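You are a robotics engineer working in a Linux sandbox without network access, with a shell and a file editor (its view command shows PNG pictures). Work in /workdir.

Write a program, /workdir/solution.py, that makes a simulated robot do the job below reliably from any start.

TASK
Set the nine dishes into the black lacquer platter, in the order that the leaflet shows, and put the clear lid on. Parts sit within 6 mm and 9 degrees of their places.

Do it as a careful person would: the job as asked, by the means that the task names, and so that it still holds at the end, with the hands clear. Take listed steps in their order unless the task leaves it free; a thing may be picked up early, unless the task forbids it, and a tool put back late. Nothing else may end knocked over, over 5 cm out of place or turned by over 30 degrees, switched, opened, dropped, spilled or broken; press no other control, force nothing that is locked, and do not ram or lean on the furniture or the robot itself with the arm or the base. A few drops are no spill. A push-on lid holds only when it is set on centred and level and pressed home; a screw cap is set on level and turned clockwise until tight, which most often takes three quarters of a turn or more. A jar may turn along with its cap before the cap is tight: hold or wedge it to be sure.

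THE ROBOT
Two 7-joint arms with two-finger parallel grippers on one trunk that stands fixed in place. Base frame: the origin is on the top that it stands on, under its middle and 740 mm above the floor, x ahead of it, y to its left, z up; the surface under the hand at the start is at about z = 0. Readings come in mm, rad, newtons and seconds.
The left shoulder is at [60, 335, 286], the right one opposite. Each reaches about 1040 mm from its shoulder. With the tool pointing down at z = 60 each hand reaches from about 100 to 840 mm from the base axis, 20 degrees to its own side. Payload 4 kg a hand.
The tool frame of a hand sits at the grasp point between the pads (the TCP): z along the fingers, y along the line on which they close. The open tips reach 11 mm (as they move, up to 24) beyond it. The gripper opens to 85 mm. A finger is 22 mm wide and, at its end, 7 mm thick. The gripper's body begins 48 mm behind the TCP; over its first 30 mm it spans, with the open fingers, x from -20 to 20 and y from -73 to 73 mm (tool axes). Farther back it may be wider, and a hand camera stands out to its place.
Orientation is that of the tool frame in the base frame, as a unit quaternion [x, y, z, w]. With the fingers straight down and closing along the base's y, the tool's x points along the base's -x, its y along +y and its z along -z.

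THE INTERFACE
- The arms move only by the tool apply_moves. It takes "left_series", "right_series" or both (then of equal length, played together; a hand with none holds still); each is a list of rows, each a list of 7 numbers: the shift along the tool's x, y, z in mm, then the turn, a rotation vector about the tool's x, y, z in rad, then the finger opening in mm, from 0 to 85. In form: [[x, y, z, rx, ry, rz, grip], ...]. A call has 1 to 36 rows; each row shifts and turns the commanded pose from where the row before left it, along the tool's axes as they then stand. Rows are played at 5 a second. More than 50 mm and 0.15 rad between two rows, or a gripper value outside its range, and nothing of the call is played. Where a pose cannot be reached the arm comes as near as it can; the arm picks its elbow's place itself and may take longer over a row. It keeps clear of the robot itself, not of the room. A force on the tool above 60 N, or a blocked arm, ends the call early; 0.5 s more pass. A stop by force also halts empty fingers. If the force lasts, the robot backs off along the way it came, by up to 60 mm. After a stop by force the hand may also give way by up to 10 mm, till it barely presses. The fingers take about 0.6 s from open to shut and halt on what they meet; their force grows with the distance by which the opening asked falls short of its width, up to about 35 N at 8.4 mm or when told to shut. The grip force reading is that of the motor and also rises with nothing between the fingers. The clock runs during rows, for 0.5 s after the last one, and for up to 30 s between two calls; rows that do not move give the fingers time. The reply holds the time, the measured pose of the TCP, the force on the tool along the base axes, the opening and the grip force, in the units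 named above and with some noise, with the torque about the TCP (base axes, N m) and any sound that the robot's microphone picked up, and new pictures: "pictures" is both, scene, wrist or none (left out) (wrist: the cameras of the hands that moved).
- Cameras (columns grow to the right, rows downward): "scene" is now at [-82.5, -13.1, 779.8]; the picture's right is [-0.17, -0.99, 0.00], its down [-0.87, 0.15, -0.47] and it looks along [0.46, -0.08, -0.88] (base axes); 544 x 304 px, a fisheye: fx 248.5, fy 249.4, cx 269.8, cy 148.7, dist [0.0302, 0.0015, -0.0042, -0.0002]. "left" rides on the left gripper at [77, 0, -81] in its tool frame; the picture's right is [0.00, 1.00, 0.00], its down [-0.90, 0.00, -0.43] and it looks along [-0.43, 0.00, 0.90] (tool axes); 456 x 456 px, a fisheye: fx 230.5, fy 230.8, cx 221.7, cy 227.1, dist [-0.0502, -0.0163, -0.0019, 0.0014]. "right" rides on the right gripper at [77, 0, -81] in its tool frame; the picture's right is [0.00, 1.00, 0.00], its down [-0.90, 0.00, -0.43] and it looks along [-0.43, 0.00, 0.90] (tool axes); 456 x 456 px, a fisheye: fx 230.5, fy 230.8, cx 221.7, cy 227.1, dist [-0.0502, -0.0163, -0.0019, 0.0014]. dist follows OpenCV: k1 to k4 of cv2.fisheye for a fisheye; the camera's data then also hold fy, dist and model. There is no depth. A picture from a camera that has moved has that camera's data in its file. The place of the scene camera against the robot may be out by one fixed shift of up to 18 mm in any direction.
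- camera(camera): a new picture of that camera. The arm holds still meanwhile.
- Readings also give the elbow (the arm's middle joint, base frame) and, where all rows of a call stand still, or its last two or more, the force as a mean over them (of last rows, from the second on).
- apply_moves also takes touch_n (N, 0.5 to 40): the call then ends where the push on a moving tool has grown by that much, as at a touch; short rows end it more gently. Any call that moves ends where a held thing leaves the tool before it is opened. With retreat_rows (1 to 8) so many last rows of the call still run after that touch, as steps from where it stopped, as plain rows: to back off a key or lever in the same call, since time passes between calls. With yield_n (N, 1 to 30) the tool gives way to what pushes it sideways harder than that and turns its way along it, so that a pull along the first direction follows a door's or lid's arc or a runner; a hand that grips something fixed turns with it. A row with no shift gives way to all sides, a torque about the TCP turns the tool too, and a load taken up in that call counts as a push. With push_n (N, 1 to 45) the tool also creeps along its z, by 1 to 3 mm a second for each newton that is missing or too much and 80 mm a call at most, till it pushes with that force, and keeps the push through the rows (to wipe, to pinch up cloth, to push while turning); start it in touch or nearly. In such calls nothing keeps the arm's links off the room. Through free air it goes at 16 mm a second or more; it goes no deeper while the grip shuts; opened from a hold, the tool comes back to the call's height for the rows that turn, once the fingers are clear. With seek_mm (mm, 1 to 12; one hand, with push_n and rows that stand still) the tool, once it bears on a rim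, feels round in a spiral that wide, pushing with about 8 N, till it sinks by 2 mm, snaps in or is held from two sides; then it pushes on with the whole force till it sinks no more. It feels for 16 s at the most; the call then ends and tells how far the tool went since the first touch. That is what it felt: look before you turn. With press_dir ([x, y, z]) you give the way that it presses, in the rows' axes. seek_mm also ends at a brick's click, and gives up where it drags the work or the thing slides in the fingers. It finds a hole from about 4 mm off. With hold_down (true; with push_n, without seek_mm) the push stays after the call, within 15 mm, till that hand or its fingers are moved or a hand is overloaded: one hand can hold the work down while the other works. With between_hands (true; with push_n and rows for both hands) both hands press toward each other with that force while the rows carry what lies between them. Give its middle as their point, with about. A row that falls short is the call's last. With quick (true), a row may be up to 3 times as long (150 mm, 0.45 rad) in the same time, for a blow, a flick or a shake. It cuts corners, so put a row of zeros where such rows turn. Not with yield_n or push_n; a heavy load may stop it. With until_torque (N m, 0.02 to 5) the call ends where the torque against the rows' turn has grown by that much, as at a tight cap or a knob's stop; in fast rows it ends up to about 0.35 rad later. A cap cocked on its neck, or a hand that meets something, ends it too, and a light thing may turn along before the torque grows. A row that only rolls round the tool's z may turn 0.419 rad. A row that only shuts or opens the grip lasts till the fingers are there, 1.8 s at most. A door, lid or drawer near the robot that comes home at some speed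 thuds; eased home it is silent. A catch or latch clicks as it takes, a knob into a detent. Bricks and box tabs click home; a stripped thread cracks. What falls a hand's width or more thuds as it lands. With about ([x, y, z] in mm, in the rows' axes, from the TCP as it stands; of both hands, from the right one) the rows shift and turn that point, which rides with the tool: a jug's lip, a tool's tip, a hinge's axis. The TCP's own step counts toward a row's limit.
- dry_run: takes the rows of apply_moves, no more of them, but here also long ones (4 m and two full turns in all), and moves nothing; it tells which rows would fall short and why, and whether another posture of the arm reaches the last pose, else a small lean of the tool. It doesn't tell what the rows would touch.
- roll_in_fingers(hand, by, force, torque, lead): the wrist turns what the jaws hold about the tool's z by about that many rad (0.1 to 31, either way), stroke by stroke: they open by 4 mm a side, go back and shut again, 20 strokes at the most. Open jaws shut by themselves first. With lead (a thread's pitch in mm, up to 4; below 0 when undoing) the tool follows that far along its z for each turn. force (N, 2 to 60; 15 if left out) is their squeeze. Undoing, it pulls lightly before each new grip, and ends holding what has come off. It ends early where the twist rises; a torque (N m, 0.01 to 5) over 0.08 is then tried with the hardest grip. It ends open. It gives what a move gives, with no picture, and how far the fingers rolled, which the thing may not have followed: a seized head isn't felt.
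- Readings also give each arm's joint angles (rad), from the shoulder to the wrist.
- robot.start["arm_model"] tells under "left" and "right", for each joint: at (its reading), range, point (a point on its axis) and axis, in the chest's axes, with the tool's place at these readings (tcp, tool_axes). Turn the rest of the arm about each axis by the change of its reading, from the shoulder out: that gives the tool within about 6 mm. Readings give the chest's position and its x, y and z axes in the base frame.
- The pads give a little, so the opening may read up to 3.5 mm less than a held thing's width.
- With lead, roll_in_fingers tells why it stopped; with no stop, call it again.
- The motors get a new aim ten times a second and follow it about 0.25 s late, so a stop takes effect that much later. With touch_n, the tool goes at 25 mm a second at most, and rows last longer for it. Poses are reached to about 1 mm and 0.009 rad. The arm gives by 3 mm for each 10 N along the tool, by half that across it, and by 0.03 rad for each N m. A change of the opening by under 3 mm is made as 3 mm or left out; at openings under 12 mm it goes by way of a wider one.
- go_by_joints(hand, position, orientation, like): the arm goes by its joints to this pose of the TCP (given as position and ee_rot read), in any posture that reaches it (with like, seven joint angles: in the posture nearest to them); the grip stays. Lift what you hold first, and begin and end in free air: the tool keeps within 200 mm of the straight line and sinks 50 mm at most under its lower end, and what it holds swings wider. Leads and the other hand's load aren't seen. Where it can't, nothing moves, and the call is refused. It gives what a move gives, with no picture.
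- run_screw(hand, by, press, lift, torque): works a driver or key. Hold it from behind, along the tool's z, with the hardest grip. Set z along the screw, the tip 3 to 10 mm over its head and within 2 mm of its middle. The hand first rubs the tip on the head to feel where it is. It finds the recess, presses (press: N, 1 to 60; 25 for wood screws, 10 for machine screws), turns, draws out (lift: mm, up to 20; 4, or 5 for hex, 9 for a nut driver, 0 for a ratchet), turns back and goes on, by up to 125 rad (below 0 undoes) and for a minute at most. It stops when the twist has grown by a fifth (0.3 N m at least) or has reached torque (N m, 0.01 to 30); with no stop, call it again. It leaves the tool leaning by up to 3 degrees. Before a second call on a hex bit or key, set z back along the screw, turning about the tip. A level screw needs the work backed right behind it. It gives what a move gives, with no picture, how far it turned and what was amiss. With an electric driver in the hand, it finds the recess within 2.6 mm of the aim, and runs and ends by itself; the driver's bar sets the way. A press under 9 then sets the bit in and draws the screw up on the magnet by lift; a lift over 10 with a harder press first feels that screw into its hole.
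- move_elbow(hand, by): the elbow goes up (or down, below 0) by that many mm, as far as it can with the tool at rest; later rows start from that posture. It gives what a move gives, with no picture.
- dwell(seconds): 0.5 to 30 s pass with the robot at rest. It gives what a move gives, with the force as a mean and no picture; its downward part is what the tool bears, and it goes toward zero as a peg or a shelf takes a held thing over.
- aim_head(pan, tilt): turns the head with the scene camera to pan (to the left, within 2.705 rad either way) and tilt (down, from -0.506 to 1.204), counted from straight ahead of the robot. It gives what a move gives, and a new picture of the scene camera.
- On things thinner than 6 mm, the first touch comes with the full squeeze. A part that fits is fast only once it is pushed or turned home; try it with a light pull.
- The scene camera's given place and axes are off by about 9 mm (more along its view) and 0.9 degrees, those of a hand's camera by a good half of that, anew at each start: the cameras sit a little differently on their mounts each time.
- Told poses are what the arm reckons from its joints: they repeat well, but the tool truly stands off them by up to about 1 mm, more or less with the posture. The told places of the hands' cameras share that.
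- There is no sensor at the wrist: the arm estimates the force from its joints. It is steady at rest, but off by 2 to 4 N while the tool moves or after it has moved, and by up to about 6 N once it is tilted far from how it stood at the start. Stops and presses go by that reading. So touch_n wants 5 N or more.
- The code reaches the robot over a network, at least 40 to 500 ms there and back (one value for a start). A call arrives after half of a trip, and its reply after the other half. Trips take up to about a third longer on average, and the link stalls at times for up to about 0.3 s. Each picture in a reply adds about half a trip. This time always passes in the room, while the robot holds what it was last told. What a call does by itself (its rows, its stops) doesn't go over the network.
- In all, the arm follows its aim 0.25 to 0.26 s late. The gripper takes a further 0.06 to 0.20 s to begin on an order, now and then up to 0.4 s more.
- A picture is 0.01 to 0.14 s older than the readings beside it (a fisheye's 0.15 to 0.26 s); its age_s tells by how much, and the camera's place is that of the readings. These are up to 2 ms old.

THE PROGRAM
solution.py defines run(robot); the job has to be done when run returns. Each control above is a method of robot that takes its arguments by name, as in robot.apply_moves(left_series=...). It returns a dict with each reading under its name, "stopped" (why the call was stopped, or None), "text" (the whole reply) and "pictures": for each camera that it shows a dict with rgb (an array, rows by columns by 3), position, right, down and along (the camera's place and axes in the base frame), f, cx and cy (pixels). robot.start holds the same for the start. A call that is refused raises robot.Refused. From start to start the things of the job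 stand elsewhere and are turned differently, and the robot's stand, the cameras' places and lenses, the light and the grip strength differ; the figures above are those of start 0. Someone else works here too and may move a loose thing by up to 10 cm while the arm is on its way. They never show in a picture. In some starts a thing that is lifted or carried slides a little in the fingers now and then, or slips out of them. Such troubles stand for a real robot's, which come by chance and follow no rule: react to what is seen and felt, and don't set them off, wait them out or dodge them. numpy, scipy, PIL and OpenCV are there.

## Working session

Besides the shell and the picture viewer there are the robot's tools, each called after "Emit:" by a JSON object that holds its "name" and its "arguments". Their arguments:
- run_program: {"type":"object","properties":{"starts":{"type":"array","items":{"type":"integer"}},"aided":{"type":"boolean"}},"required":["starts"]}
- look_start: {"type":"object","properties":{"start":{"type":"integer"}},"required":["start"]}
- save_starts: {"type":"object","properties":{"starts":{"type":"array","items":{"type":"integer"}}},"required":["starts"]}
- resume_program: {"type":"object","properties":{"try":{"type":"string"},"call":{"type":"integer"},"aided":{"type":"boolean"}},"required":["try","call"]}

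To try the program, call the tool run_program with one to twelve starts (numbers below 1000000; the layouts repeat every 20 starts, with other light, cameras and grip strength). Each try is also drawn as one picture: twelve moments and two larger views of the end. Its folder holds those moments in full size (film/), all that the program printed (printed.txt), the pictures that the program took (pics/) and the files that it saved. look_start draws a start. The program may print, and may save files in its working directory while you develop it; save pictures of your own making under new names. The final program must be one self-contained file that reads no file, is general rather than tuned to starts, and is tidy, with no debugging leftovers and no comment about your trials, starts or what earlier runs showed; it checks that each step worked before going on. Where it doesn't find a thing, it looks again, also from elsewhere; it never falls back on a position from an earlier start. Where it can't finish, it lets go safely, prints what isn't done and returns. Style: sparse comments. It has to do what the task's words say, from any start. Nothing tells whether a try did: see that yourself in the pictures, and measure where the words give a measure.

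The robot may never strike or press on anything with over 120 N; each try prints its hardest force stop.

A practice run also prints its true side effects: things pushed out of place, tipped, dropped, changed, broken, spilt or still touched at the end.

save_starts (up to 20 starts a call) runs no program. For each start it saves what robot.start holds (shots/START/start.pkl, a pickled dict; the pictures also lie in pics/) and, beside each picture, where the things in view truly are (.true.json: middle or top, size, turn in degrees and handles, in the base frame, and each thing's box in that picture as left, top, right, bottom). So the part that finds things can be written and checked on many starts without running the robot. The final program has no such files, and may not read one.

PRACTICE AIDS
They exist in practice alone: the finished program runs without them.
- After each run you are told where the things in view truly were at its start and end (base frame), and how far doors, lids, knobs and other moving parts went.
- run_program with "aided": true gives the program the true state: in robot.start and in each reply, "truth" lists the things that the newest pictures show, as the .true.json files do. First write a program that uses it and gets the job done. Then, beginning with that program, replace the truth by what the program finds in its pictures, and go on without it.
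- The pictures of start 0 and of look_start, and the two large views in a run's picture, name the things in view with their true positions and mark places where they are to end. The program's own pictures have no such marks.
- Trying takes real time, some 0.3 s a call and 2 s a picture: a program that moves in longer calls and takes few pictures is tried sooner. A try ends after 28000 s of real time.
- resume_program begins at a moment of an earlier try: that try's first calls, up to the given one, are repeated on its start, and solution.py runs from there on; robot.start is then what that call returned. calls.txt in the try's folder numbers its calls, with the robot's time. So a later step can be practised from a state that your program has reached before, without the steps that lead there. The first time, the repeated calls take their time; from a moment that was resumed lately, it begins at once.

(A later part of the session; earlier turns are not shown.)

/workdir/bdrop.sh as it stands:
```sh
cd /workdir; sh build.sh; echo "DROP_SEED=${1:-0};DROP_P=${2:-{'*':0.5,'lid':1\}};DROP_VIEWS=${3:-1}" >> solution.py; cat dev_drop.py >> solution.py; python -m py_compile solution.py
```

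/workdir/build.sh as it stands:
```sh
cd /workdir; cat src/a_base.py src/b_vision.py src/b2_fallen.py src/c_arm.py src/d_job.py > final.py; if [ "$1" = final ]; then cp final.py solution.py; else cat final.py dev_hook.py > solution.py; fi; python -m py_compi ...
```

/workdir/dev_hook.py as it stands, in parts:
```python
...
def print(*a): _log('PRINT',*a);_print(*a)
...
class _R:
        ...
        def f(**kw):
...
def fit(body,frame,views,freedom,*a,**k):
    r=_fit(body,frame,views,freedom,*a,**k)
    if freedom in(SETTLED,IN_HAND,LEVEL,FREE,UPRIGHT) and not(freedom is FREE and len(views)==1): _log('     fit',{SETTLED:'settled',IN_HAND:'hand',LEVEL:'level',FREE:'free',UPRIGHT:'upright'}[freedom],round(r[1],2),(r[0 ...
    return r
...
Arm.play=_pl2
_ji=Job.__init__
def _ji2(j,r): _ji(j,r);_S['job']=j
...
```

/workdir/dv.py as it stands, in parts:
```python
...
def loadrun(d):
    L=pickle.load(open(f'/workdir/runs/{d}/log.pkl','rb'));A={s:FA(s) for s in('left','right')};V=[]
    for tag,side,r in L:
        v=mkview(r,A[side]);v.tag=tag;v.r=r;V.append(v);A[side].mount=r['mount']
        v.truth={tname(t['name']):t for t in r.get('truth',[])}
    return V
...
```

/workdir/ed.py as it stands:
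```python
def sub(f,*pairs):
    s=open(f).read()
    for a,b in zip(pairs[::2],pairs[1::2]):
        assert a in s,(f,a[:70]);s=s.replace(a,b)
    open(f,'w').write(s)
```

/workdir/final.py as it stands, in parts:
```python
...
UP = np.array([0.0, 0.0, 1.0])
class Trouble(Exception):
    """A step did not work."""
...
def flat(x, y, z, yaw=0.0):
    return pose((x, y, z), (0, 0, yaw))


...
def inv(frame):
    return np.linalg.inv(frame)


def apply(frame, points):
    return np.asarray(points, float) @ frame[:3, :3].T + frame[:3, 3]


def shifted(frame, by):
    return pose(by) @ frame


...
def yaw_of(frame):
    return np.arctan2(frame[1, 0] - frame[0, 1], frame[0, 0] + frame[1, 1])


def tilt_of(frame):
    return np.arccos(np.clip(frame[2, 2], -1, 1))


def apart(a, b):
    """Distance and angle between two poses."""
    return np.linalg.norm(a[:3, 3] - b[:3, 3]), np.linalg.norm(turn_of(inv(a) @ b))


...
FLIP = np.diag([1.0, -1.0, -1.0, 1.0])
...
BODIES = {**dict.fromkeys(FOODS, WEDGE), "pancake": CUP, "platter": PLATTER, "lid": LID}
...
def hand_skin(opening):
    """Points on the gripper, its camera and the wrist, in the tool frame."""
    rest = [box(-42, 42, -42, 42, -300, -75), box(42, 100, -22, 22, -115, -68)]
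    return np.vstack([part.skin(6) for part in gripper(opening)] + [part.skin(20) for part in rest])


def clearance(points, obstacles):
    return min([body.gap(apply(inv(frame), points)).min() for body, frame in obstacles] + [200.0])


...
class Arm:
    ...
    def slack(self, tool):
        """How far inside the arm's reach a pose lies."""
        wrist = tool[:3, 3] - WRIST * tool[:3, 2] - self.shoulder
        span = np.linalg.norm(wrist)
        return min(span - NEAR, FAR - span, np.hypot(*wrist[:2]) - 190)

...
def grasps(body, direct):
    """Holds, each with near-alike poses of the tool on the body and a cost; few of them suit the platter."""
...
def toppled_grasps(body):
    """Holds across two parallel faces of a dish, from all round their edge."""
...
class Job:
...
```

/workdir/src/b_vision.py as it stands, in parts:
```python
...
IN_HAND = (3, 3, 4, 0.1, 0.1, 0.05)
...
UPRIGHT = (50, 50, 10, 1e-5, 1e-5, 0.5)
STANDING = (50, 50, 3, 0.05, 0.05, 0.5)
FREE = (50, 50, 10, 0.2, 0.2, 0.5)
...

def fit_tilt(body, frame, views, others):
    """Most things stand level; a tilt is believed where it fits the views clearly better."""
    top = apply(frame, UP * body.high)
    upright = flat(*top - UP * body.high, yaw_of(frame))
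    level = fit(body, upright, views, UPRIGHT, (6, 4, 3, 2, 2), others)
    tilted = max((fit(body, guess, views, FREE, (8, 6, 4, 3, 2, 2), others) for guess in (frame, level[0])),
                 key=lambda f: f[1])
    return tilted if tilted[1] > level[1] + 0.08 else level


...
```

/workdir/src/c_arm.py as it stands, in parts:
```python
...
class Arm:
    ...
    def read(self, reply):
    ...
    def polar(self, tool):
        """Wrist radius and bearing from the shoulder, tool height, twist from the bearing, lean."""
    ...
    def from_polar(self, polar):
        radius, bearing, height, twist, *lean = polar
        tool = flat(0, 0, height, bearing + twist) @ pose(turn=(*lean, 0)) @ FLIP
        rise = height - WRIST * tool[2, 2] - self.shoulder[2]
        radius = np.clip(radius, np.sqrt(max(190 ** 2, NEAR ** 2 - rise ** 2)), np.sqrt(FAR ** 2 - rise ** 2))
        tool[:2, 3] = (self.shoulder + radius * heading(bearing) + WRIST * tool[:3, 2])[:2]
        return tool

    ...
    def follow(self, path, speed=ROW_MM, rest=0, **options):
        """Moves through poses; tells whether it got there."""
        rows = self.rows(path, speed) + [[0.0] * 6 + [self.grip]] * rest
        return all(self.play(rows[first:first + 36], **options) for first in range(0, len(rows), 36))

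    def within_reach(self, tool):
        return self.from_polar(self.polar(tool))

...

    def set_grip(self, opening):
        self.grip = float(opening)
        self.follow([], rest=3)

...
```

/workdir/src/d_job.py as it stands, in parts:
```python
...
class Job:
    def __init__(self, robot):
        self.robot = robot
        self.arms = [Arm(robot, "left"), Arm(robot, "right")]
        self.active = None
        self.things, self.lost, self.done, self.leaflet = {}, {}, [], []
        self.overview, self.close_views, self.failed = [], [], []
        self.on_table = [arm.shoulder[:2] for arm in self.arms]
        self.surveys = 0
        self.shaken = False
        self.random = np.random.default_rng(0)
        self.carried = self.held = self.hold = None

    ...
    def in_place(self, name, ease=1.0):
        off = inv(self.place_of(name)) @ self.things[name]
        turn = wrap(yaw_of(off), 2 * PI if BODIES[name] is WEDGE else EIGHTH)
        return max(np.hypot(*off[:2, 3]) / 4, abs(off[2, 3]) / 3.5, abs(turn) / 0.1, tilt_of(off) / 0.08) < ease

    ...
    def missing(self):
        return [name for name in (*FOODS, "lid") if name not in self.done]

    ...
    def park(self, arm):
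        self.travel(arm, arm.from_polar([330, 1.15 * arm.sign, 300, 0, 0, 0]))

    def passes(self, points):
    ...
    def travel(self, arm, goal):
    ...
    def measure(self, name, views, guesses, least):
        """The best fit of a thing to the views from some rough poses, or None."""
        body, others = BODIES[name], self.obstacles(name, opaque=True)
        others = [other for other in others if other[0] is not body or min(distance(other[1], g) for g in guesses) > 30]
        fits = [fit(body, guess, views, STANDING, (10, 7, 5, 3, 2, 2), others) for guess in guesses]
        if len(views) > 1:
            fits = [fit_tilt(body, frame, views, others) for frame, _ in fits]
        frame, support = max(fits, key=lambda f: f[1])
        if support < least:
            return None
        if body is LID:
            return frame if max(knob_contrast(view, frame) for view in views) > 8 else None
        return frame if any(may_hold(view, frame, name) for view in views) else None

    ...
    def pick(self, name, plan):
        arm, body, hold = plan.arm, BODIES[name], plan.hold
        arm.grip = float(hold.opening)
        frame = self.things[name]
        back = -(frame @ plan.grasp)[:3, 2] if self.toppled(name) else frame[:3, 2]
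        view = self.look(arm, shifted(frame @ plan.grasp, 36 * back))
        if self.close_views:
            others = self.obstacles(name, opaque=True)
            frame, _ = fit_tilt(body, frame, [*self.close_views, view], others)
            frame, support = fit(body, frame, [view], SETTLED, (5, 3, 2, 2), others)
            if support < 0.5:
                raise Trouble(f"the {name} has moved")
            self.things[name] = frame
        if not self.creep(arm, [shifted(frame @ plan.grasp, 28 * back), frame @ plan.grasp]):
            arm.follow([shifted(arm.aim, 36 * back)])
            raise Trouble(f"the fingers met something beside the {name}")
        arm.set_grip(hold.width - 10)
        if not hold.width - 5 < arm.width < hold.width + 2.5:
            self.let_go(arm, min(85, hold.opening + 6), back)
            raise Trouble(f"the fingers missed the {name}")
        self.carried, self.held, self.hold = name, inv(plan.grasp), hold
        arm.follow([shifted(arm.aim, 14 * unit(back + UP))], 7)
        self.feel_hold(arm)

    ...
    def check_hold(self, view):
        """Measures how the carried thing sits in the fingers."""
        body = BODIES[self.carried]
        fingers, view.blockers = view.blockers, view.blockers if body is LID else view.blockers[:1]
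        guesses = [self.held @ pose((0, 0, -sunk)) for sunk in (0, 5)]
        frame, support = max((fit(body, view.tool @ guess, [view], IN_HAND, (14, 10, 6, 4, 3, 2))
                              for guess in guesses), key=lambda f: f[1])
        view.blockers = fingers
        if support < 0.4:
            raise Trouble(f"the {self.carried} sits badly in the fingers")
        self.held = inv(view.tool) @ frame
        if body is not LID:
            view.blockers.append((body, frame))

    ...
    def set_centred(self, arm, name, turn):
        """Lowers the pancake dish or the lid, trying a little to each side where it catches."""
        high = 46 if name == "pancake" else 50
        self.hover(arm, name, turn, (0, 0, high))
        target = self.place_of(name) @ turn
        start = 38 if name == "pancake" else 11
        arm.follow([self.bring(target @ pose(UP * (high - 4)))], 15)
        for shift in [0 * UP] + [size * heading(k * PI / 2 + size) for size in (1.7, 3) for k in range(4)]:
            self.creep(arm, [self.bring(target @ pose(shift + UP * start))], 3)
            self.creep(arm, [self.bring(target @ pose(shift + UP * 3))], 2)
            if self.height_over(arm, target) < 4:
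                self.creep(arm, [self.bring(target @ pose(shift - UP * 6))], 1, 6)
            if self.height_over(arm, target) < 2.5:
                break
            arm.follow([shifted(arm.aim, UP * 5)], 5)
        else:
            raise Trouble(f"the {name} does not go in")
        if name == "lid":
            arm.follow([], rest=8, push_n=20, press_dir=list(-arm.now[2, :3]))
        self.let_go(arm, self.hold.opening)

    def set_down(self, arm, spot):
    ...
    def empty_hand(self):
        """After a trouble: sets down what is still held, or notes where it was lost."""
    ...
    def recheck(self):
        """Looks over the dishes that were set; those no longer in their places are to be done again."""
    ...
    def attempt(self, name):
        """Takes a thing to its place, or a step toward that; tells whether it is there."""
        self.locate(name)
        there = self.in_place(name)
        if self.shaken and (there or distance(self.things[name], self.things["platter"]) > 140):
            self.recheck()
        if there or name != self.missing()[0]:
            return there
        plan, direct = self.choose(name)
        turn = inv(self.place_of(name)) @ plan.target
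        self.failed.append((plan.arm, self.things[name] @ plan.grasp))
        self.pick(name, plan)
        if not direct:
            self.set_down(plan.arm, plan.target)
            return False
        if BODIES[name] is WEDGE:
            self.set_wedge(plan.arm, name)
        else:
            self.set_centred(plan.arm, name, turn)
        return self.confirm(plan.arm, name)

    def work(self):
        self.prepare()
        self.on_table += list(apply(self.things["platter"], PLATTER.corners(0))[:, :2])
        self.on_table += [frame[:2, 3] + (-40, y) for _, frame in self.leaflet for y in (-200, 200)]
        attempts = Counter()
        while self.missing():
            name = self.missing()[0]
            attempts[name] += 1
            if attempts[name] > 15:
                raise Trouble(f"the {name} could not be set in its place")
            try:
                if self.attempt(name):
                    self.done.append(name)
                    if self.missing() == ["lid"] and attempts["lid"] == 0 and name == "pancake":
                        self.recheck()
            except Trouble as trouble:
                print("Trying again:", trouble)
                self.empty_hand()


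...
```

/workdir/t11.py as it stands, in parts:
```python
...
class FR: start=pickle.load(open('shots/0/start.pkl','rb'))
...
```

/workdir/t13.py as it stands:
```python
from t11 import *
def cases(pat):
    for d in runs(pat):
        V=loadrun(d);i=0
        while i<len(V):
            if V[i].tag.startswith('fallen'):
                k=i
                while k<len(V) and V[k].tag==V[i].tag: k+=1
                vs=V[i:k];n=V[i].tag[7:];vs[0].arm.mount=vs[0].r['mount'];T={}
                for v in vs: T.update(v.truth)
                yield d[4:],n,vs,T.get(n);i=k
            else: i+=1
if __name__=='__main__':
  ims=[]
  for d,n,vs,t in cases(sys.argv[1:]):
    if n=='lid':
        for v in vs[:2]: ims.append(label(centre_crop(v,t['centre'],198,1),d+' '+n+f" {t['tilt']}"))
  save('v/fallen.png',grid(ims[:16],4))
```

View /workdir/v/x.png

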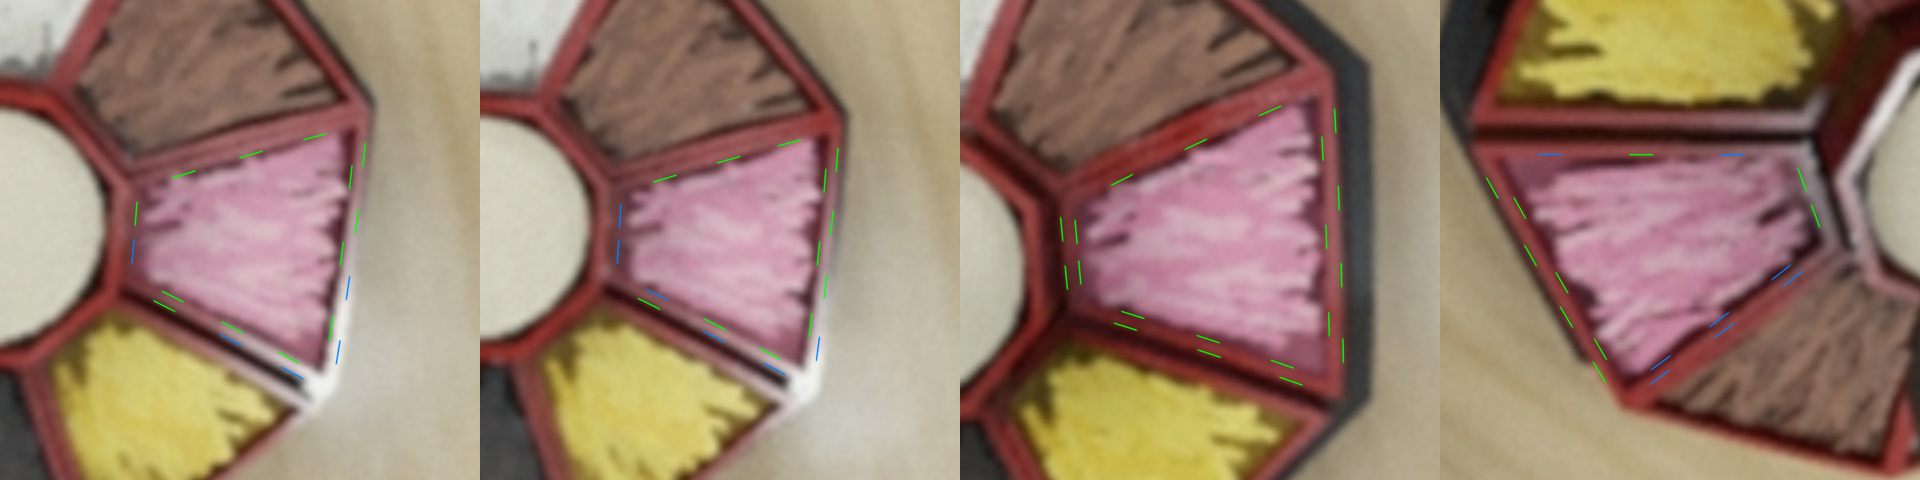

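```bash
cd /workdir && cat > e1.py <<'E'
from ed import sub
sub('src/b_vision.py',
'''def fit_tilt(body, frame, views, others):
    """Most things stand level; a tilt is believed where it fits the views clearly better."""
    top = apply(frame, UP * body.high)
    upright = flat(*top - UP * body.high, yaw_of(frame))
    level = fit(body, upright, views, UPRIGHT, (6, 4, 3, 2, 2), others)
    tilted = max((fit(body, guess, views, FREE, (8, 6, 4, 3, 2, 2), others) for guess in (frame, level[0])),
                 key=lambda f: f[1])
''','''def best_fit(body, guesses, views, freedom, others=(), reach=10):
    """The best of fits that look close to each guess, and farther off, where a neighbour's rim may mislead."""
    return max((fit(body, guess, views, freedom, reaches, others) for guess in guesses
                for reaches in ((4, 3, 2, 2), (reach, 0.7 * reach, 0.5 * reach, 3, 2, 2))), key=lambda f: f[1])


def fit_tilt(body, frame, views, others):
    """Most things stand level; a tilt is believed where it fits the views clearly better."""
    top = apply(frame, UP * body.high)
    level = best_fit(body, [flat(*top - UP * body.high, yaw_of(frame))], views, UPRIGHT, others, 7)
    tilted = best_fit(body, [frame, level[0]], views, FREE, others, 8)
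''')
sub('src/c_arm.py',
'''    def set_grip(self''','''    def wound_up(self):
        """Whether the shoulder's joints have turned far against each other, and so toward their stops."""
        return abs(self.joints[2]) > 1.3

    def unwind(self, goal):
        """Goes to an upright pose in free air by the joints, ending with the elbow on top."""
        _, bearing, _, twist, _, _ = self.polar(goal)
        self.read(self.robot.go_by_joints(hand=self.side, position=goal[:3, 3].tolist(),
                                          orientation=Rotation.from_matrix(goal[:3, :3]).as_quat().tolist(),
                                          like=[-float(bearing), 0.1, 0, 1.9, 0, 1.2, -self.sign * float(twist)]))
        self.aim = self.now

    def set_grip(self''')
sub('src/d_job.py',
'''        self.travel(arm, arm.from_polar([330, 1.15 * arm.sign, 300, 0, 0, 0]))
''','''        rest = arm.from_polar([330, 1.15 * arm.sign, 300, 0, 0, 0])
        try:
            self.travel(arm, rest)
        except OutOfReach:
            arm.follow([arm.within_reach(shifted(arm.aim, UP * max(0.0, 300 - arm.aim[2, 3])))])
        if arm.wound_up() or apart(arm.now, rest)[0] > 30:
            with suppress(self.robot.Refused):
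                arm.unwind(rest)
        if apart(arm.now, rest)[0] > 100:
            raise Trouble(f"the {arm.side} hand did not get out of the way")
''',
'''        fits = [fit(body, guess, views, STANDING, (10, 7, 5, 3, 2, 2), others) for guess in guesses]
''','''        fits = [best_fit(body, [guess], views, STANDING, others) for guess in guesses]
''',
'''        frame, support = max((fit(body, view.tool @ guess, [view], IN_HAND, (14, 10, 6, 4, 3, 2))
                              for guess in guesses), key=lambda f: f[1])
''','''        frame, support = best_fit(body, [view.tool @ guess for guess in guesses], [view], IN_HAND, reach=14)
''',
'self.shaken = False\n        self.random','self.unchecked = self.pressed = False\n        self.random',
'self.shaken','self.unchecked',
'''        there = self.in_place(name)
''','''        there = self.in_place(name) and (name != "lid" or self.pressed)
''',
'''            arm.follow([], rest=8, push_n=20, press_dir=list(-arm.now[2, :3]))
''','''            arm.follow([], rest=8, push_n=20, press_dir=list(-arm.now[2, :3]))
            self.pressed = True
''',
'''        self.carried, self.held, self.hold = name, inv(plan.grasp), hold
''','''        self.carried, self.held, self.hold, self.pressed = name, inv(plan.grasp), hold, False
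''',
'''                    if self.missing() == ["lid"] and attempts["lid"] == 0 and name == "pancake":
                        self.recheck()
            except Trouble as trouble:
                print("Trying again:", trouble)
                self.empty_hand()
''','''                    self.unchecked |= self.missing() == ["lid"] and attempts["lid"] == 0
            except Trouble as trouble:
                print("Trying again:", trouble)
                self.empty_hand()
                if self.active.wound_up():
                    self.park(self.active)
''')
E
python e1.py && sed -i "s/^_ji=Job.__init__/_uw=Arm.unwind\ndef _uw2(a,g):\n    j=a.joints;_uw(a,g);_log('unwind',a.side,j,a.joints,apart(a.now,g),[l for l in a.reply['text'].split('\\\\n') if not l.startswith(('left','right','chest','head'))])\nArm.unwind=_uw2\n_ji=Job.__init__/" dev_hook.py && sh bdrop.sh 0 "{'*':0.3,'lid':0.7}" 0 && grep -h PRINT runs/01[2-8]*/debug.txt | cut -c8- | sed -E 's/(carrot|cucumber|egg white|beef|pickled radish|egg yolk|mushroom|red cabbage|pancake)/X/g' | sort | uniq -c | sort -rn
```

```text
     38 PRINT Trying again: the X slipped out
     25 PRINT The platter is filled and its lid is on.
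     19 PRINT Trying again: the X is not where it was
     11 PRINT Trying again: the X is not to be seen
     10 PRINT skipping X the X could not be set in its place
      9 PRINT Trying again: the fingers missed the X
      7 PRINT Stopped: the X could not be set in its place
      6 PRINT Trying again: two views of the X disagree
      6 PRINT Trying again: the lid slipped out
      4 PRINT Trying again: the X has moved
      4 PRINT Not done: X, X, X, X, X, X, X, lid
      4 PRINT Not done: X, X, X, X, X, X, X, X, lid
      3 PRINT Trying again: the right hand has no way there
      3 PRINT Trying again: the left hand did not get through (stopped in row 4 (left hand): the held thing left the tool; the commanded pose is now the measured one)
      3 PRINT Not done: X, X, X, X, X, X, X, X, X, lid
      2 PRINT Trying again: the left hand did not get through (stopped in row 8 (left hand): the held thing left the tool; the commanded pose is now the measured one)
      2 PRINT Trying again: the X can't be set in as it is held
      1 PRINT Trying again: the left hand did not get through (stopped in row 6 (left hand): the held thing left the tool; the commanded pose is now the measured one)
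      1 PRINT Trying again: the left hand did not get through (stopped in row 5 (left hand): the held thing left the tool; the commanded pose is now the measured one)
      1 PRINT Trying again: the left hand did not get through (stopped in row 25 (left hand): the held thing left the tool; the commanded pose is now the measured one)
      1 PRINT Trying again: the left hand did not get through (stopped in row 12 (left hand): the held thing left the tool; the commanded pose is now the measured one)
      1 PRINT Trying again: the left hand did not get through (stopped in row 1 (left hand): the held thing left the tool; the commanded pose is now the measured one)
      1 PRINT Trying again: the X sits badly in the fingers
      1 PRINT Not done: X, X, X, X, lid
      1 PRINT Not done: X, X, X, X, X, X, lid
      1 PRINT A view is left out: the right hand has no way there
```

Emit:
{"name": "run_program", "arguments": {"starts": [21,24,11,45], "aided": true}}

```text
start 21: the program ran to its end; ended at 1300 s after 669 calls; force stops 0; side effects: none; picture: runs/020_start21/film.png
truly, at the start (base frame, mm): lacquer platter middle [278.0, 56.0, 12.0], turned 89.0 degrees; carrot dish middle [222.0, 204.0, 22.0], turned -13.0 degrees; cucumber dish middle [255.0, -308.0, 25.0], turned -93.0 degrees; egg white dish middle [202.0, 430.0, 23.0], turned 26.0 degrees; beef dish middle [469.0, 254.0, 25.0], turned -174.0 degrees; pickled radish dish middle [265.0, -122.0, 25.0], turned -93.0 degrees; egg yolk dish middle [282.0, 332.0, 25.0], turned -45.0 degrees; mushroom dish middle [490.0, 468.0, 25.0], turned 105.0 degrees; red cabbage dish middle [358.0, 481.0, 25.0], turned -113.0 degrees; pancake dish middle [108.0, -156.0, 24.0], turned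 -128.0 degrees; platter lid middle [411.0, -223.0, 43.0], turned -93.0 degrees; first platter board middle [360.0, 355.0, 4.0], turned -90.0 degrees; second platter board middle [368.0, -221.0, 4.0], turned -93.0 degrees; platter leaflet middle [635.0, 60.0, 133.0], turned -90.0 degrees
truly, at the end (base frame, mm): lacquer platter middle [279.0, 54.0, 12.0], turned 89.0 degrees; carrot dish middle [337.0, 52.0, 25.0], turned -91.0 degrees; cucumber dish middle [319.0, 12.0, 25.0], turned -136.0 degrees; egg white dish middle [278.0, -5.0, 25.0], turned 179.0 degrees; beef dish middle [237.0, 13.0, 25.0], turned 134.0 degrees; pickled radish dish middle [220.0, 57.0, 25.0], turned 88.0 degrees; egg yolk dish middle [239.0, 98.0, 25.0], turned 43.0 degrees; mushroom dish middle [281.0, 112.0, 25.0], turned -2.0 degrees; red cabbage dish middle [321.0, 94.0, 25.0], turned -46.0 degrees; pancake dish middle [279.0, 53.0, 32.0], turned 178.0 degrees; platter lid middle [279.0, 54.0, 52.0], turned 89.0 degrees; first platter board middle [360.0, 355.0, 4.0], turned -90.0 degrees
Trying again: the egg white slipped out
Trying again: the egg white slipped out
Trying again: the mushroom slipped out
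Trying again: the red cabbage slipped out
Trying again: the pancake slipped out
Trying again: the pancake slipped out
Trying again: the lid slipped out
The platter is filled and its lid is on.
clock 1299.8 pics 128

start 24: the program ran to its end; ended at 1482 s after 697 calls; force stops 0; side effects: none; picture: runs/020_start24/film.png
truly, at the start (base frame, mm): lacquer platter middle [274.0, 45.0, 12.0], turned 174.0 degrees; carrot dish middle [331.0, 226.0, 25.0], turned -93.0 degrees; cucumber dish middle [195.0, -390.0, 23.0], turned -169.0 degrees; egg white dish middle [213.0, 374.0, 25.0], turned 144.0 degrees; beef dish middle [457.0, 235.0, 25.0], turned -18.0 degrees; pickled radish dish middle [261.0, -172.0, 25.0], turned 165.0 degrees; egg yolk dish middle [221.0, 241.0, 25.0], turned -15.0 degrees; mushroom dish middle [461.0, 445.0, 25.0], turned -143.0 degrees; red cabbage dish middle [352.0, 362.0, 25.0], turned 130.0 degrees; pancake dish middle [239.0, -248.0, 32.0], turned -98.0 degrees; platter lid middle [436.0, -360.0, 41.0], turned -129.0 degrees; first platter board middle [352.0, 338.0, 4.0], turned -89.0 degrees; platter leaflet middle [635.0, 88.0, 133.0], turned -90.0 degrees; second platter board middle [346.0, -264.0, 4.0], turned -98.0 degrees
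truly, at the end (base frame, mm): lacquer platter middle [275.0, 44.0, 12.0], turned 174.0 degrees; carrot dish middle [333.0, 37.0, 25.0], turned -97.0 degrees; cucumber dish middle [312.0, -1.0, 25.0], turned -141.0 degrees; egg white dish middle [269.0, -14.0, 25.0], turned 174.0 degrees; beef dish middle [230.0, 7.0, 25.0], turned 129.0 degrees; pickled radish dish middle [216.0, 50.0, 25.0], turned 84.0 degrees; egg yolk dish middle [237.0, 89.0, 25.0], turned 39.0 degrees; mushroom dish middle [280.0, 102.0, 25.0], turned -8.0 degrees; red cabbage dish middle [321.0, 80.0, 25.0], turned -52.0 degrees; pancake dish middle [276.0, 43.0, 32.0], turned 84.0 degrees; platter lid middle [275.0, 45.0, 52.0], turned 129.0 degrees; first platter board middle [352.0, 338.0, 4.0], turned -89.0 degrees
Trying again: the carrot slipped out
Trying again: the egg white slipped out
Trying again: the beef slipped out
Trying again: the pickled radish slipped out
Trying again: the red cabbage has moved
Trying again: the pancake slipped out
Trying again: the lid slipped out
Trying again: the lid does not go in
The platter is filled and its lid is on.
clock 1481.8 pics 129

start 11: the program ran to its end; ended at 816 s after 311 calls; force stops 0; side effects: none; picture: runs/020_start11/film.png
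truly, at the start (base frame, mm): lacquer platter middle [308.0, -159.0, 12.0], turned -177.0 degrees; carrot dish middle [364.0, 52.0, 25.0], turned 167.0 degrees; cucumber dish middle [273.0, -552.0, 25.0], turned 87.0 degrees; egg white dish middle [120.0, 73.0, 17.0], turned 11.0 degrees; beef dish middle [470.0, 90.0, 25.0], turned -134.0 degrees; pickled radish dish middle [215.0, -324.0, 25.0], turned -61.0 degrees; egg yolk dish middle [114.0, 222.0, 17.0], turned -158.0 degrees; mushroom dish middle [484.0, 277.0, 25.0], turned 113.0 degrees; red cabbage dish middle [388.0, 307.0, 22.0], turned 161.0 degrees; pancake dish middle [255.0, -435.0, 32.0], turned 35.0 degrees; platter lid middle [416.0, -474.0, 43.0], turned -173.0 degrees; first platter board middle [360.0, 155.0, 4.0], turned -90.0 degrees; second platter board middle [346.0, -449.0, 4.0], turned -85.0 degrees; platter leaflet middle [635.0, -140.0, 133.0], turned -90.0 degrees
truly, at the end (base frame, mm): lacquer platter middle [308.0, -159.0, 12.0], turned -177.0 degrees; carrot dish middle [333.0, -176.0, 25.0], turned 37.0 degrees; cucumber dish middle [273.0, -552.0, 25.0], turned 87.0 degrees; egg white dish middle [120.0, 73.0, 17.0], turned 11.0 degrees; beef dish middle [470.0, 90.0, 25.0], turned -134.0 degrees; pickled radish dish middle [215.0, -324.0, 25.0], turned -61.0 degrees; egg yolk dish middle [114.0, 222.0, 17.0], turned -158.0 degrees; mushroom dish middle [484.0, 277.0, 25.0], turned 113.0 degrees; red cabbage dish middle [388.0, 307.0, 22.0], turned 161.0 degrees; pancake dish middle [255.0, -435.0, 32.0], turned 35.0 degrees; platter lid middle [416.0, -474.0, 43.0], turned -173.0 degrees; second platter board middle [346.0, -449.0, 4.0], turned -85.0 degrees
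Trying again: the carrot slipped out
Trying again: no hand can take the carrot
Trying again: no hand can take the carrot
Trying again: no hand can take the carrot
Trying again: no hand can take the carrot
Trying again: no hand can take the carrot
Trying again: no hand can take the carrot
Trying again: no hand can take the carrot
Trying again: no hand can take the carrot
Trying again: no hand can take the carrot
Trying again: no hand can take the carrot
Trying again: no hand can take the carrot
Trying again: no hand can take the carrot
Trying again: no hand can take the carrot
Trying again: no hand can take the carrot
Stopped: the carrot could not be set in its place
Not done: carrot, cucumber, egg white, beef, pickled radish, egg yolk, mushroom, red cabbage, pancake, lid
clock 815.6 pics 91

start 45: the program ran to its end; ended at 1238 s after 546 calls; force stops 0; side effects: none; picture: runs/020_start45/film.png
truly, at the start (base frame, mm): lacquer platter middle [328.0, -119.0, 12.0], turned -93.0 degrees; carrot dish middle [333.0, 112.0, 25.0], turned -112.0 degrees; cucumber dish middle [241.0, -539.0, 25.0], turned -27.0 degrees; egg white dish middle [159.0, 189.0, 17.0], turned 143.0 degrees; beef dish middle [482.0, 119.0, 25.0], turned -171.0 degrees; pickled radish dish middle [233.0, -323.0, 25.0], turned -112.0 degrees; egg yolk dish middle [116.0, 34.0, 17.0], turned -135.0 degrees; mushroom dish middle [461.0, 239.0, 25.0], turned -75.0 degrees; red cabbage dish middle [334.0, 304.0, 23.0], turned 115.0 degrees; pancake dish middle [263.0, -455.0, 32.0], turned -93.0 degrees; platter lid middle [465.0, -549.0, 41.0], turned 8.0 degrees; platter leaflet middle [636.0, -135.0, 133.0], turned -91.0 degrees; second platter board middle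 [371.0, -460.0, 4.0], turned -93.0 degrees; first platter board middle [370.0, 159.0, 4.0], turned -89.0 degrees
truly, at the end (base frame, mm): lacquer platter middle [330.0, -120.0, 12.0], turned -92.0 degrees; carrot dish middle [388.0, -120.0, 25.0], turned -92.0 degrees; cucumber dish middle [371.0, -161.0, 25.0], turned -136.0 degrees; egg white dish middle [329.0, -178.0, 25.0], turned 178.0 degrees; beef dish middle [287.0, -160.0, 25.0], turned 133.0 degrees; pickled radish dish middle [272.0, -119.0, 25.0], turned 88.0 degrees; egg yolk dish middle [290.0, -77.0, 25.0], turned 43.0 degrees; mushroom dish middle [334.0, -61.0, 25.0], turned -3.0 degrees; red cabbage dish middle [381.0, -69.0, 35.0], turned -47.0 degrees; pancake dish middle [263.0, -455.0, 32.0], turned -93.0 degrees; platter lid middle [465.0, -549.0, 41.0], turned 8.0 degrees; second platter board middle [371.0, -460.0, 4.0], turned -93.0 degrees
Trying again: the carrot slipped out
Trying again: the beef slipped out
Trying again: the pickled radish slipped out
Trying again: the red cabbage slipped out
Trying again: no hand can take the red cabbage
Trying again: no hand can take the red cabbage
Trying again: no hand can take the red cabbage
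Trying again: no hand can take the red cabbage
Trying again: no hand can take the red cabbage
Trying again: no hand can take the red cabbage
Trying again: no hand can take the red cabbage
Trying again: no hand can take the red cabbage
Trying again: no hand can take the red cabbage
Trying again: no hand can take the red cabbage
Trying again: no hand can take the red cabbage
Trying again: no hand can take the red cabbage
Trying again: no hand can take the red cabbage
Trying again: no hand can take the red cabbage
Stopped: the red cabbage could not be set in its place
Not done: red cabbage, pancake, lid
clock 1237.7 pics 119
```

```bash
cd /workdir && grep -h unwind runs/020*/debug.txt | cut -c1-260 | head -8; grep -c unwind runs/020*/debug.txt; for s in 11 45; do grep -v -E "^ *[0-9.]+ +(fit|pic |#)" runs/020_start$s/debug.txt | grep -E -B4 -m2 "no hand" | cut -c1-190; echo; done
```

```text
  26.2 unwind right [1.072, -0.096, 2.21, 1.831, 0.08, 1.255, -0.038] [-0.093, 0.12, 1.199, 1.829, -0.117, 1.274, 0.175] (np.float64(0.43386678445756066), np.float64(0.00363189726972902)) ['clock: 26.2']
 647.9 unwind right [-2.22, 0.321, -1.363, 1.777, 0.323, 1.311, -0.365] [-0.079, 0.115, 1.206, 1.833, -0.112, 1.269, 0.169] (np.float64(0.5169489549419198), np.float64(0.004436015413738556)) ['clock: 647.9']
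  19.7 unwind left [0.998, -0.098, 2.128, 1.826, 0.087, 1.265, -0.045] [-1.005, 0.077, 0.162, 1.805, -0.009, 1.265, 0.021] (np.float64(0.500979256129842), np.float64(0.004602939490965504)) ['clock: 19.7']
 895.0 unwind left [0.103, 0.229, 1.531, 1.831, -0.239, 1.309, 0.337] [-1.002, 0.075, 0.166, 1.806, -0.012, 1.265, 0.024] (np.float64(0.35305108195099816), np.float64(0.006435480123014546)) ['clock: 895.0']
1299.8 unwind left [-2.236, 0.318, -1.382, 1.777, 0.326, 1.316, -0.368] [-1.173, 0.077, -0.019, 1.803, 0.002, 1.262, 0.002] (np.float64(0.5784851480088101), np.float64(0.0020584540687818777)) ['clock: 1299.8']
  19.4 unwind left [0.962, -0.108, 2.08, 1.824, 0.094, 1.265, -0.049] [-0.977, 0.075, 0.19, 1.806, -0.01, 1.265, 0.019] (np.float64(0.5097326530293711), np.float64(0.0049661946036442806)) ['clock: 19.4']
 452.3 unwind right [-2.248, 0.461, -1.555, 1.782, 0.473, 1.374, -0.555] [-0.103, 0.105, 1.169, 1.833, -0.098, 1.265, 0.148] (np.float64(0.5311085919134395), np.float64(0.004029752988795)) ['clock: 452.3']
 662.1 unwind right [0.082, 0.22, 1.494, 1.836, -0.229, 1.295, 0.326] [-0.08, 0.119, 1.215, 1.829, -0.119, 1.272, 0.182] (np.float64(0.7783302024043488), np.float64(0.004436015413738556)) ['clock: 662.1']
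runs/020_start11/debug.txt:2
runs/020_start21/debug.txt:3
runs/020_start24/debug.txt:6
runs/020_start45/debug.txt:1
 221.1   let go at [ 5.8  8.7 75.9] yaw -5.3 tilt 0.5
 250.6   fallen 0.69 [ 330.7 -176.1   40.4] yaw -122.4 tilt 174.0  ERR [-0.5  0.  -1.5] 110.6 tilt 180
 250.6 search_round carrot [ 330.7 -176.1   40.4] yaw -122.4 tilt 174.0 ERR [-0.5  0.  -1.5] 110.6 tilt 180 (11.6s)
 250.6 locate carrot [ 330.7 -176.1   40.4] yaw -122.4 tilt 174.0 ERR [-0.5  0.  -1.5] 110.6 tilt 180 (12.8s)
 250.6 PRINT Trying again: no hand can take the carrot
 289.6   fallen 0.75 [ 331.6 -175.8   40.3] yaw -94.8 tilt 174.4  ERR [ 0.2  0.7 -1.6] 138.2 tilt 180
 289.6 search_round carrot [ 331.6 -175.8   40.3] yaw -94.8 tilt 174.4 ERR [ 0.2  0.7 -1.6] 138.2 tilt 180 (10.8s)
 289.6 locate carrot [ 331.6 -175.8   40.3] yaw -94.8 tilt 174.4 ERR [ 0.2  0.7 -1.6] 138.2 tilt 180 (11.5s)
 289.6 PRINT Trying again: no hand can take the carrot

 977.3   let go at [ 4.7 -0.3 75.3] yaw 0.0 tilt 0.1
1016.7   fallen 0.82 [384.9 -63.6  20.1] yaw 41.9 tilt 27.0  ERR [-1.6 -0.1  0.2] -1.1 tilt 27
1016.7 search_round red cabbage [384.9 -63.6  20.1] yaw 41.9 tilt 27.0 ERR [-1.6 -0.1  0.2] -1.1 tilt 27 (9.6s)
1016.7 locate red cabbage [384.9 -63.6  20.1] yaw 41.9 tilt 27.0 ERR [-1.6 -0.1  0.2] -1.1 tilt 27 (12.2s)
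1016.7 PRINT Trying again: no hand can take the red cabbage
1040.5 locate red cabbage [386.2 -61.9  20.2] yaw 43.5 tilt 27.4 ERR [0.  1.2 0.3] 0.5 tilt 27 (2.9s)
1040.5 PRINT Trying again: no hand can take the red cabbage
```

```bash
cd /workdir && sed -n '/def room/,/def plans/p' src/d_job.py; cat t16.py
```

```text
    def room(self, tool, hold, name):
        """The space left round the hand where it takes or leaves a thing."""
        points = apply(tool, np.vstack([hand_skin(hold.opening), hand_skin(hold.width)]))
        near = [other for other in self.obstacles(name) if distance(other[1], tool) < 400]
        return min(clearance(points, near), points[:, 2].min() - 9)

    def strain(self, arm, tool, hold, name):
        """The cost of having the tool at a pose to take or leave a thing; infinite where it can't be."""
        if tilt_of(tool @ FLIP) > 1.0:
            return np.inf
        slack = min(arm.slack(tool), arm.slack(shifted(tool, UP * 50)) + 4)
        if slack < 0 or (room := self.room(tool, hold, name)) < -1:
            return np.inf
        twist = abs(arm.polar(tool)[3])
        cramped = max(0, 40 - clearance(apply(tool, hand_skin(85)[::5]), ROBOT))
        failures = sum(other is arm and np.less(apart(tool, tried), (20, 0.2)).all() for other, tried in self.failed)
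        return (0.15 * (max(0, 25 - slack) + cramped) + 5 * max(0, twist - 2.0) + 0.2 * twist + 8 / (room + 2)
                + 5 * failures)

    def plans(self, name, direct):
# offline: plans for the fallen cases
from t13 import *
C=[c for c in cases(['018']) if c[3] and len(c[2])==4]
import os
F=pickle.load(open('fallen.pkl','rb')) if os.path.exists('fallen.pkl') else {}
for ci,(d,n,vs,t) in enumerate(C):
    if n=='lid' or t['tilt']<20 or ci%2!=int(sys.argv[1]): continue
    vs[0].arm.mount=vs[0].r['mount'];th=vs[0].r['things'];b=BODIES[n]
    fr,r=find_fallen(vs,n,np.array(t['centre']),[apply(f,UP*17) for m,f in th.items() if m in FOODS and m!=n],np.random.default_rng(0))
    j=Job(FR);j.things=dict(th);j.things[n]=fr;j.on_table+=[f[:2,3] for f in th.values()];j.overview=[];t0=time.time()
    P=j.plans(n,False)
    print(ci,d,n,t['tilt'],len(P),[(round(p.cost,1),p.arm.side,p.hold.width,'tool',round(tilt_of(fr@p.grasp@FLIP),2),round(tilt_of(p.target@p.grasp@FLIP),2),'to',round(tilt_of(p.target),2)) for p in P[:1]],round(time.time()-t0),flush=True)
```

```bash
cd /workdir && cat t13.py; cat > t19.py <<'E'
from t13 import *
def mkjob(d,i,n):
    V=loadrun(d);v=[v for v in V if v.tag.startswith('search_round')or v.tag.startswith('locate '+n)][-1]
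    j=Job(FR);j.things=dict(v.r['things']);j.done=list(v.r['done']);j.on_table+=[f[:2,3] for f in j.things.values()];return j,V
for d,n in (('020_start11','carrot'),('020_start45','red cabbage')):
    j,V=mkjob(d,0,n);fr=j.things[n];print(n,fr[:3,3],np.degrees(tilt_of(fr)))
    R=[]
    for kind,ways in (('top',toppled_grasps(BODIES[n])),('up',grasps(BODIES[n],False))):
        for hold,alike,c in ways:
            t=fr@alike[0]
            if tilt_of(t@FLIP)>1: continue
            pts=apply(t,np.vstack([hand_skin(hold.opening),hand_skin(hold.width)]))
            cl=sorted((round(clearance(pts,[(BODIES[m],f)]),1),m) for m,f in j.things.items() if m!=n)
            R.append((cl[0][0],kind,hold.width,round(tilt_of(t@FLIP),2),cl[:3],round(pts[:,2].min(),1),[round(a.slack(t)) for a in j.arms]))
    for r in sorted(R,reverse=True)[:12]: print(str(r).replace('np.float64',''))
E
python t19.py
```

```text
from t11 import *
def cases(pat):
    for d in runs(pat):
        V=loadrun(d);i=0
        while i<len(V):
            if V[i].tag.startswith('fallen'):
                k=i
                while k<len(V) and V[k].tag==V[i].tag: k+=1
                vs=V[i:k];n=V[i].tag[7:];vs[0].arm.mount=vs[0].r['mount'];T={}
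                for v in vs: T.update(v.truth)
                yield d[4:],n,vs,T.get(n);i=k
            else: i+=1
if __name__=='__main__':
  ims=[]
  for d,n,vs,t in cases(sys.argv[1:]):
    if n=='lid':
        for v in vs[:2]: ims.append(label(centre_crop(v,t['centre'],198,1),d+' '+n+f" {t['tilt']}"))
  save('v/fallen.png',grid(ims[:16],4))
carrot [ 331.66 -175.4    40.1 ] 173.9911648162224
((-0.4), 'top', (56.0), (0.1), [((-0.4), 'platter'), ((82.2), 'pickled radish'), ((116.5), 'beef')], (23.6), [150, 38])
((-0.4), 'top', (56.0), (0.1), [((-0.4), 'platter'), ((64.7), 'pickled radish'), ((139.5), 'lid')], (23.6), [150, 38])
((-0.6), 'top', (56.0), (0.17), [((-0.6), 'platter'), ((93.5), 'beef'), ((107.5), 'pickled radish')], (23.4), [161, 123])
((-0.6), 'top', (56.0), (0.17), [((-0.6), 'platter'), ((87.2), 'pickled radish'), ((138.5), 'beef')], (23.4), [161, 123])
((-1.8), 'top', (56.0), (0.43), [((-1.8), 'platter'), ((102.7), 'pickled radish'), ((110.5), 'beef')], (22.2), [160, 203])
((-1.8), 'top', (56.0), (0.43), [((-1.8), 'platter'), ((69.0), 'beef'), ((126.5), 'pickled radish')], (22.2), [160, 203])
((-2.8), 'top', (56.0), (0.36), [((-2.8), 'platter'), ((60.4), 'pickled radish'), ((126.5), 'lid')], (21.2), [129, -48])
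((-2.8), 'top', (56.0), (0.36), [((-2.8), 'platter'), ((35.3), 'pickled radish'), ((124.2), 'pancake')], (21.2), [129, -48])
((-4.1), 'top', (56.0), (0.62), [((-4.1), 'platter'), ((45.8), 'pickled radish'), ((114.6), 'lid')], (19.9), [99, -130])
((-4.1), 'top', (56.0), (0.62), [((-4.1), 'platter'), ((11.2), 'pickled radish'), ((113.2), 'pancake')], (19.9), [99, -130])
((-7.3), 'top', (56.0), (0.69), [((-7.3), 'platter'), ((87.0), 'beef'), ((117.3), 'pickled radish')], (16.7), [148, 197])
((-7.3), 'top', (56.0), (0.69), [((-7.3), 'platter'), ((62.3), 'beef'), ((127.4), 'pickled radish')], (16.7), [148, 197])
red cabbage [386.62 -63.08  19.48] 27.016822180047228
((4.4), 'up', 70, (0.38), [((4.4), 'carrot'), ((4.4), 'mushroom'), ((18.0), 'platter')], (42.0), [198, 165])
((4.2), 'up', 70, (0.27), [((4.2), 'carrot'), ((4.5), 'mushroom'), ((18.9), 'platter')], (42.9), [202, 196])
((4.1), 'up', 70, (0.15), [((4.1), 'carrot'), ((4.8), 'mushroom'), ((20.0), 'platter')], (44.0), [204, 232])
((4.1), 'up', 70, (0.15), [((4.1), 'carrot'), ((4.8), 'mushroom'), ((20.0), 'platter')], (44.0), [204, 232])
((4.1), 'up', 70, (0.05), [((4.1), 'carrot'), ((4.2), 'mushroom'), ((21.1), 'platter')], (45.1), [205, 207])
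((4.1), 'up', 70, (0.05), [((4.1), 'carrot'), ((4.2), 'mushroom'), ((21.1), 'platter')], (45.1), [205, 207])
((3.2), 'up', 70, (0.07), [((3.2), 'carrot'), ((3.2), 'mushroom'), ((20.8), 'platter')], (44.8), [203, 169])
((3.2), 'up', 70, (0.07), [((3.2), 'carrot'), ((3.2), 'mushroom'), ((20.8), 'platter')], (44.8), [203, 169])
((2.7), 'up', 70, (0.99), [((2.7), 'carrot'), ((2.7), 'mushroom'), ((15.1), 'platter')], (39.1), [134, -73])
((2.7), 'up', 70, (0.87), [((2.7), 'carrot'), ((3.8), 'mushroom'), ((15.3), 'platter')], (39.3), [147, -58])
((1.8), 'up', 70, (0.72), [((1.8), 'carrot'), ((2.5), 'mushroom'), ((15.8), 'platter')], (39.8), [163, -27])
((1.7), 'up', 70, (0.22), [((1.7), 'carrot'), ((1.7), 'mushroom'), ((19.3), 'platter')], (43.3), [199, 122])
```

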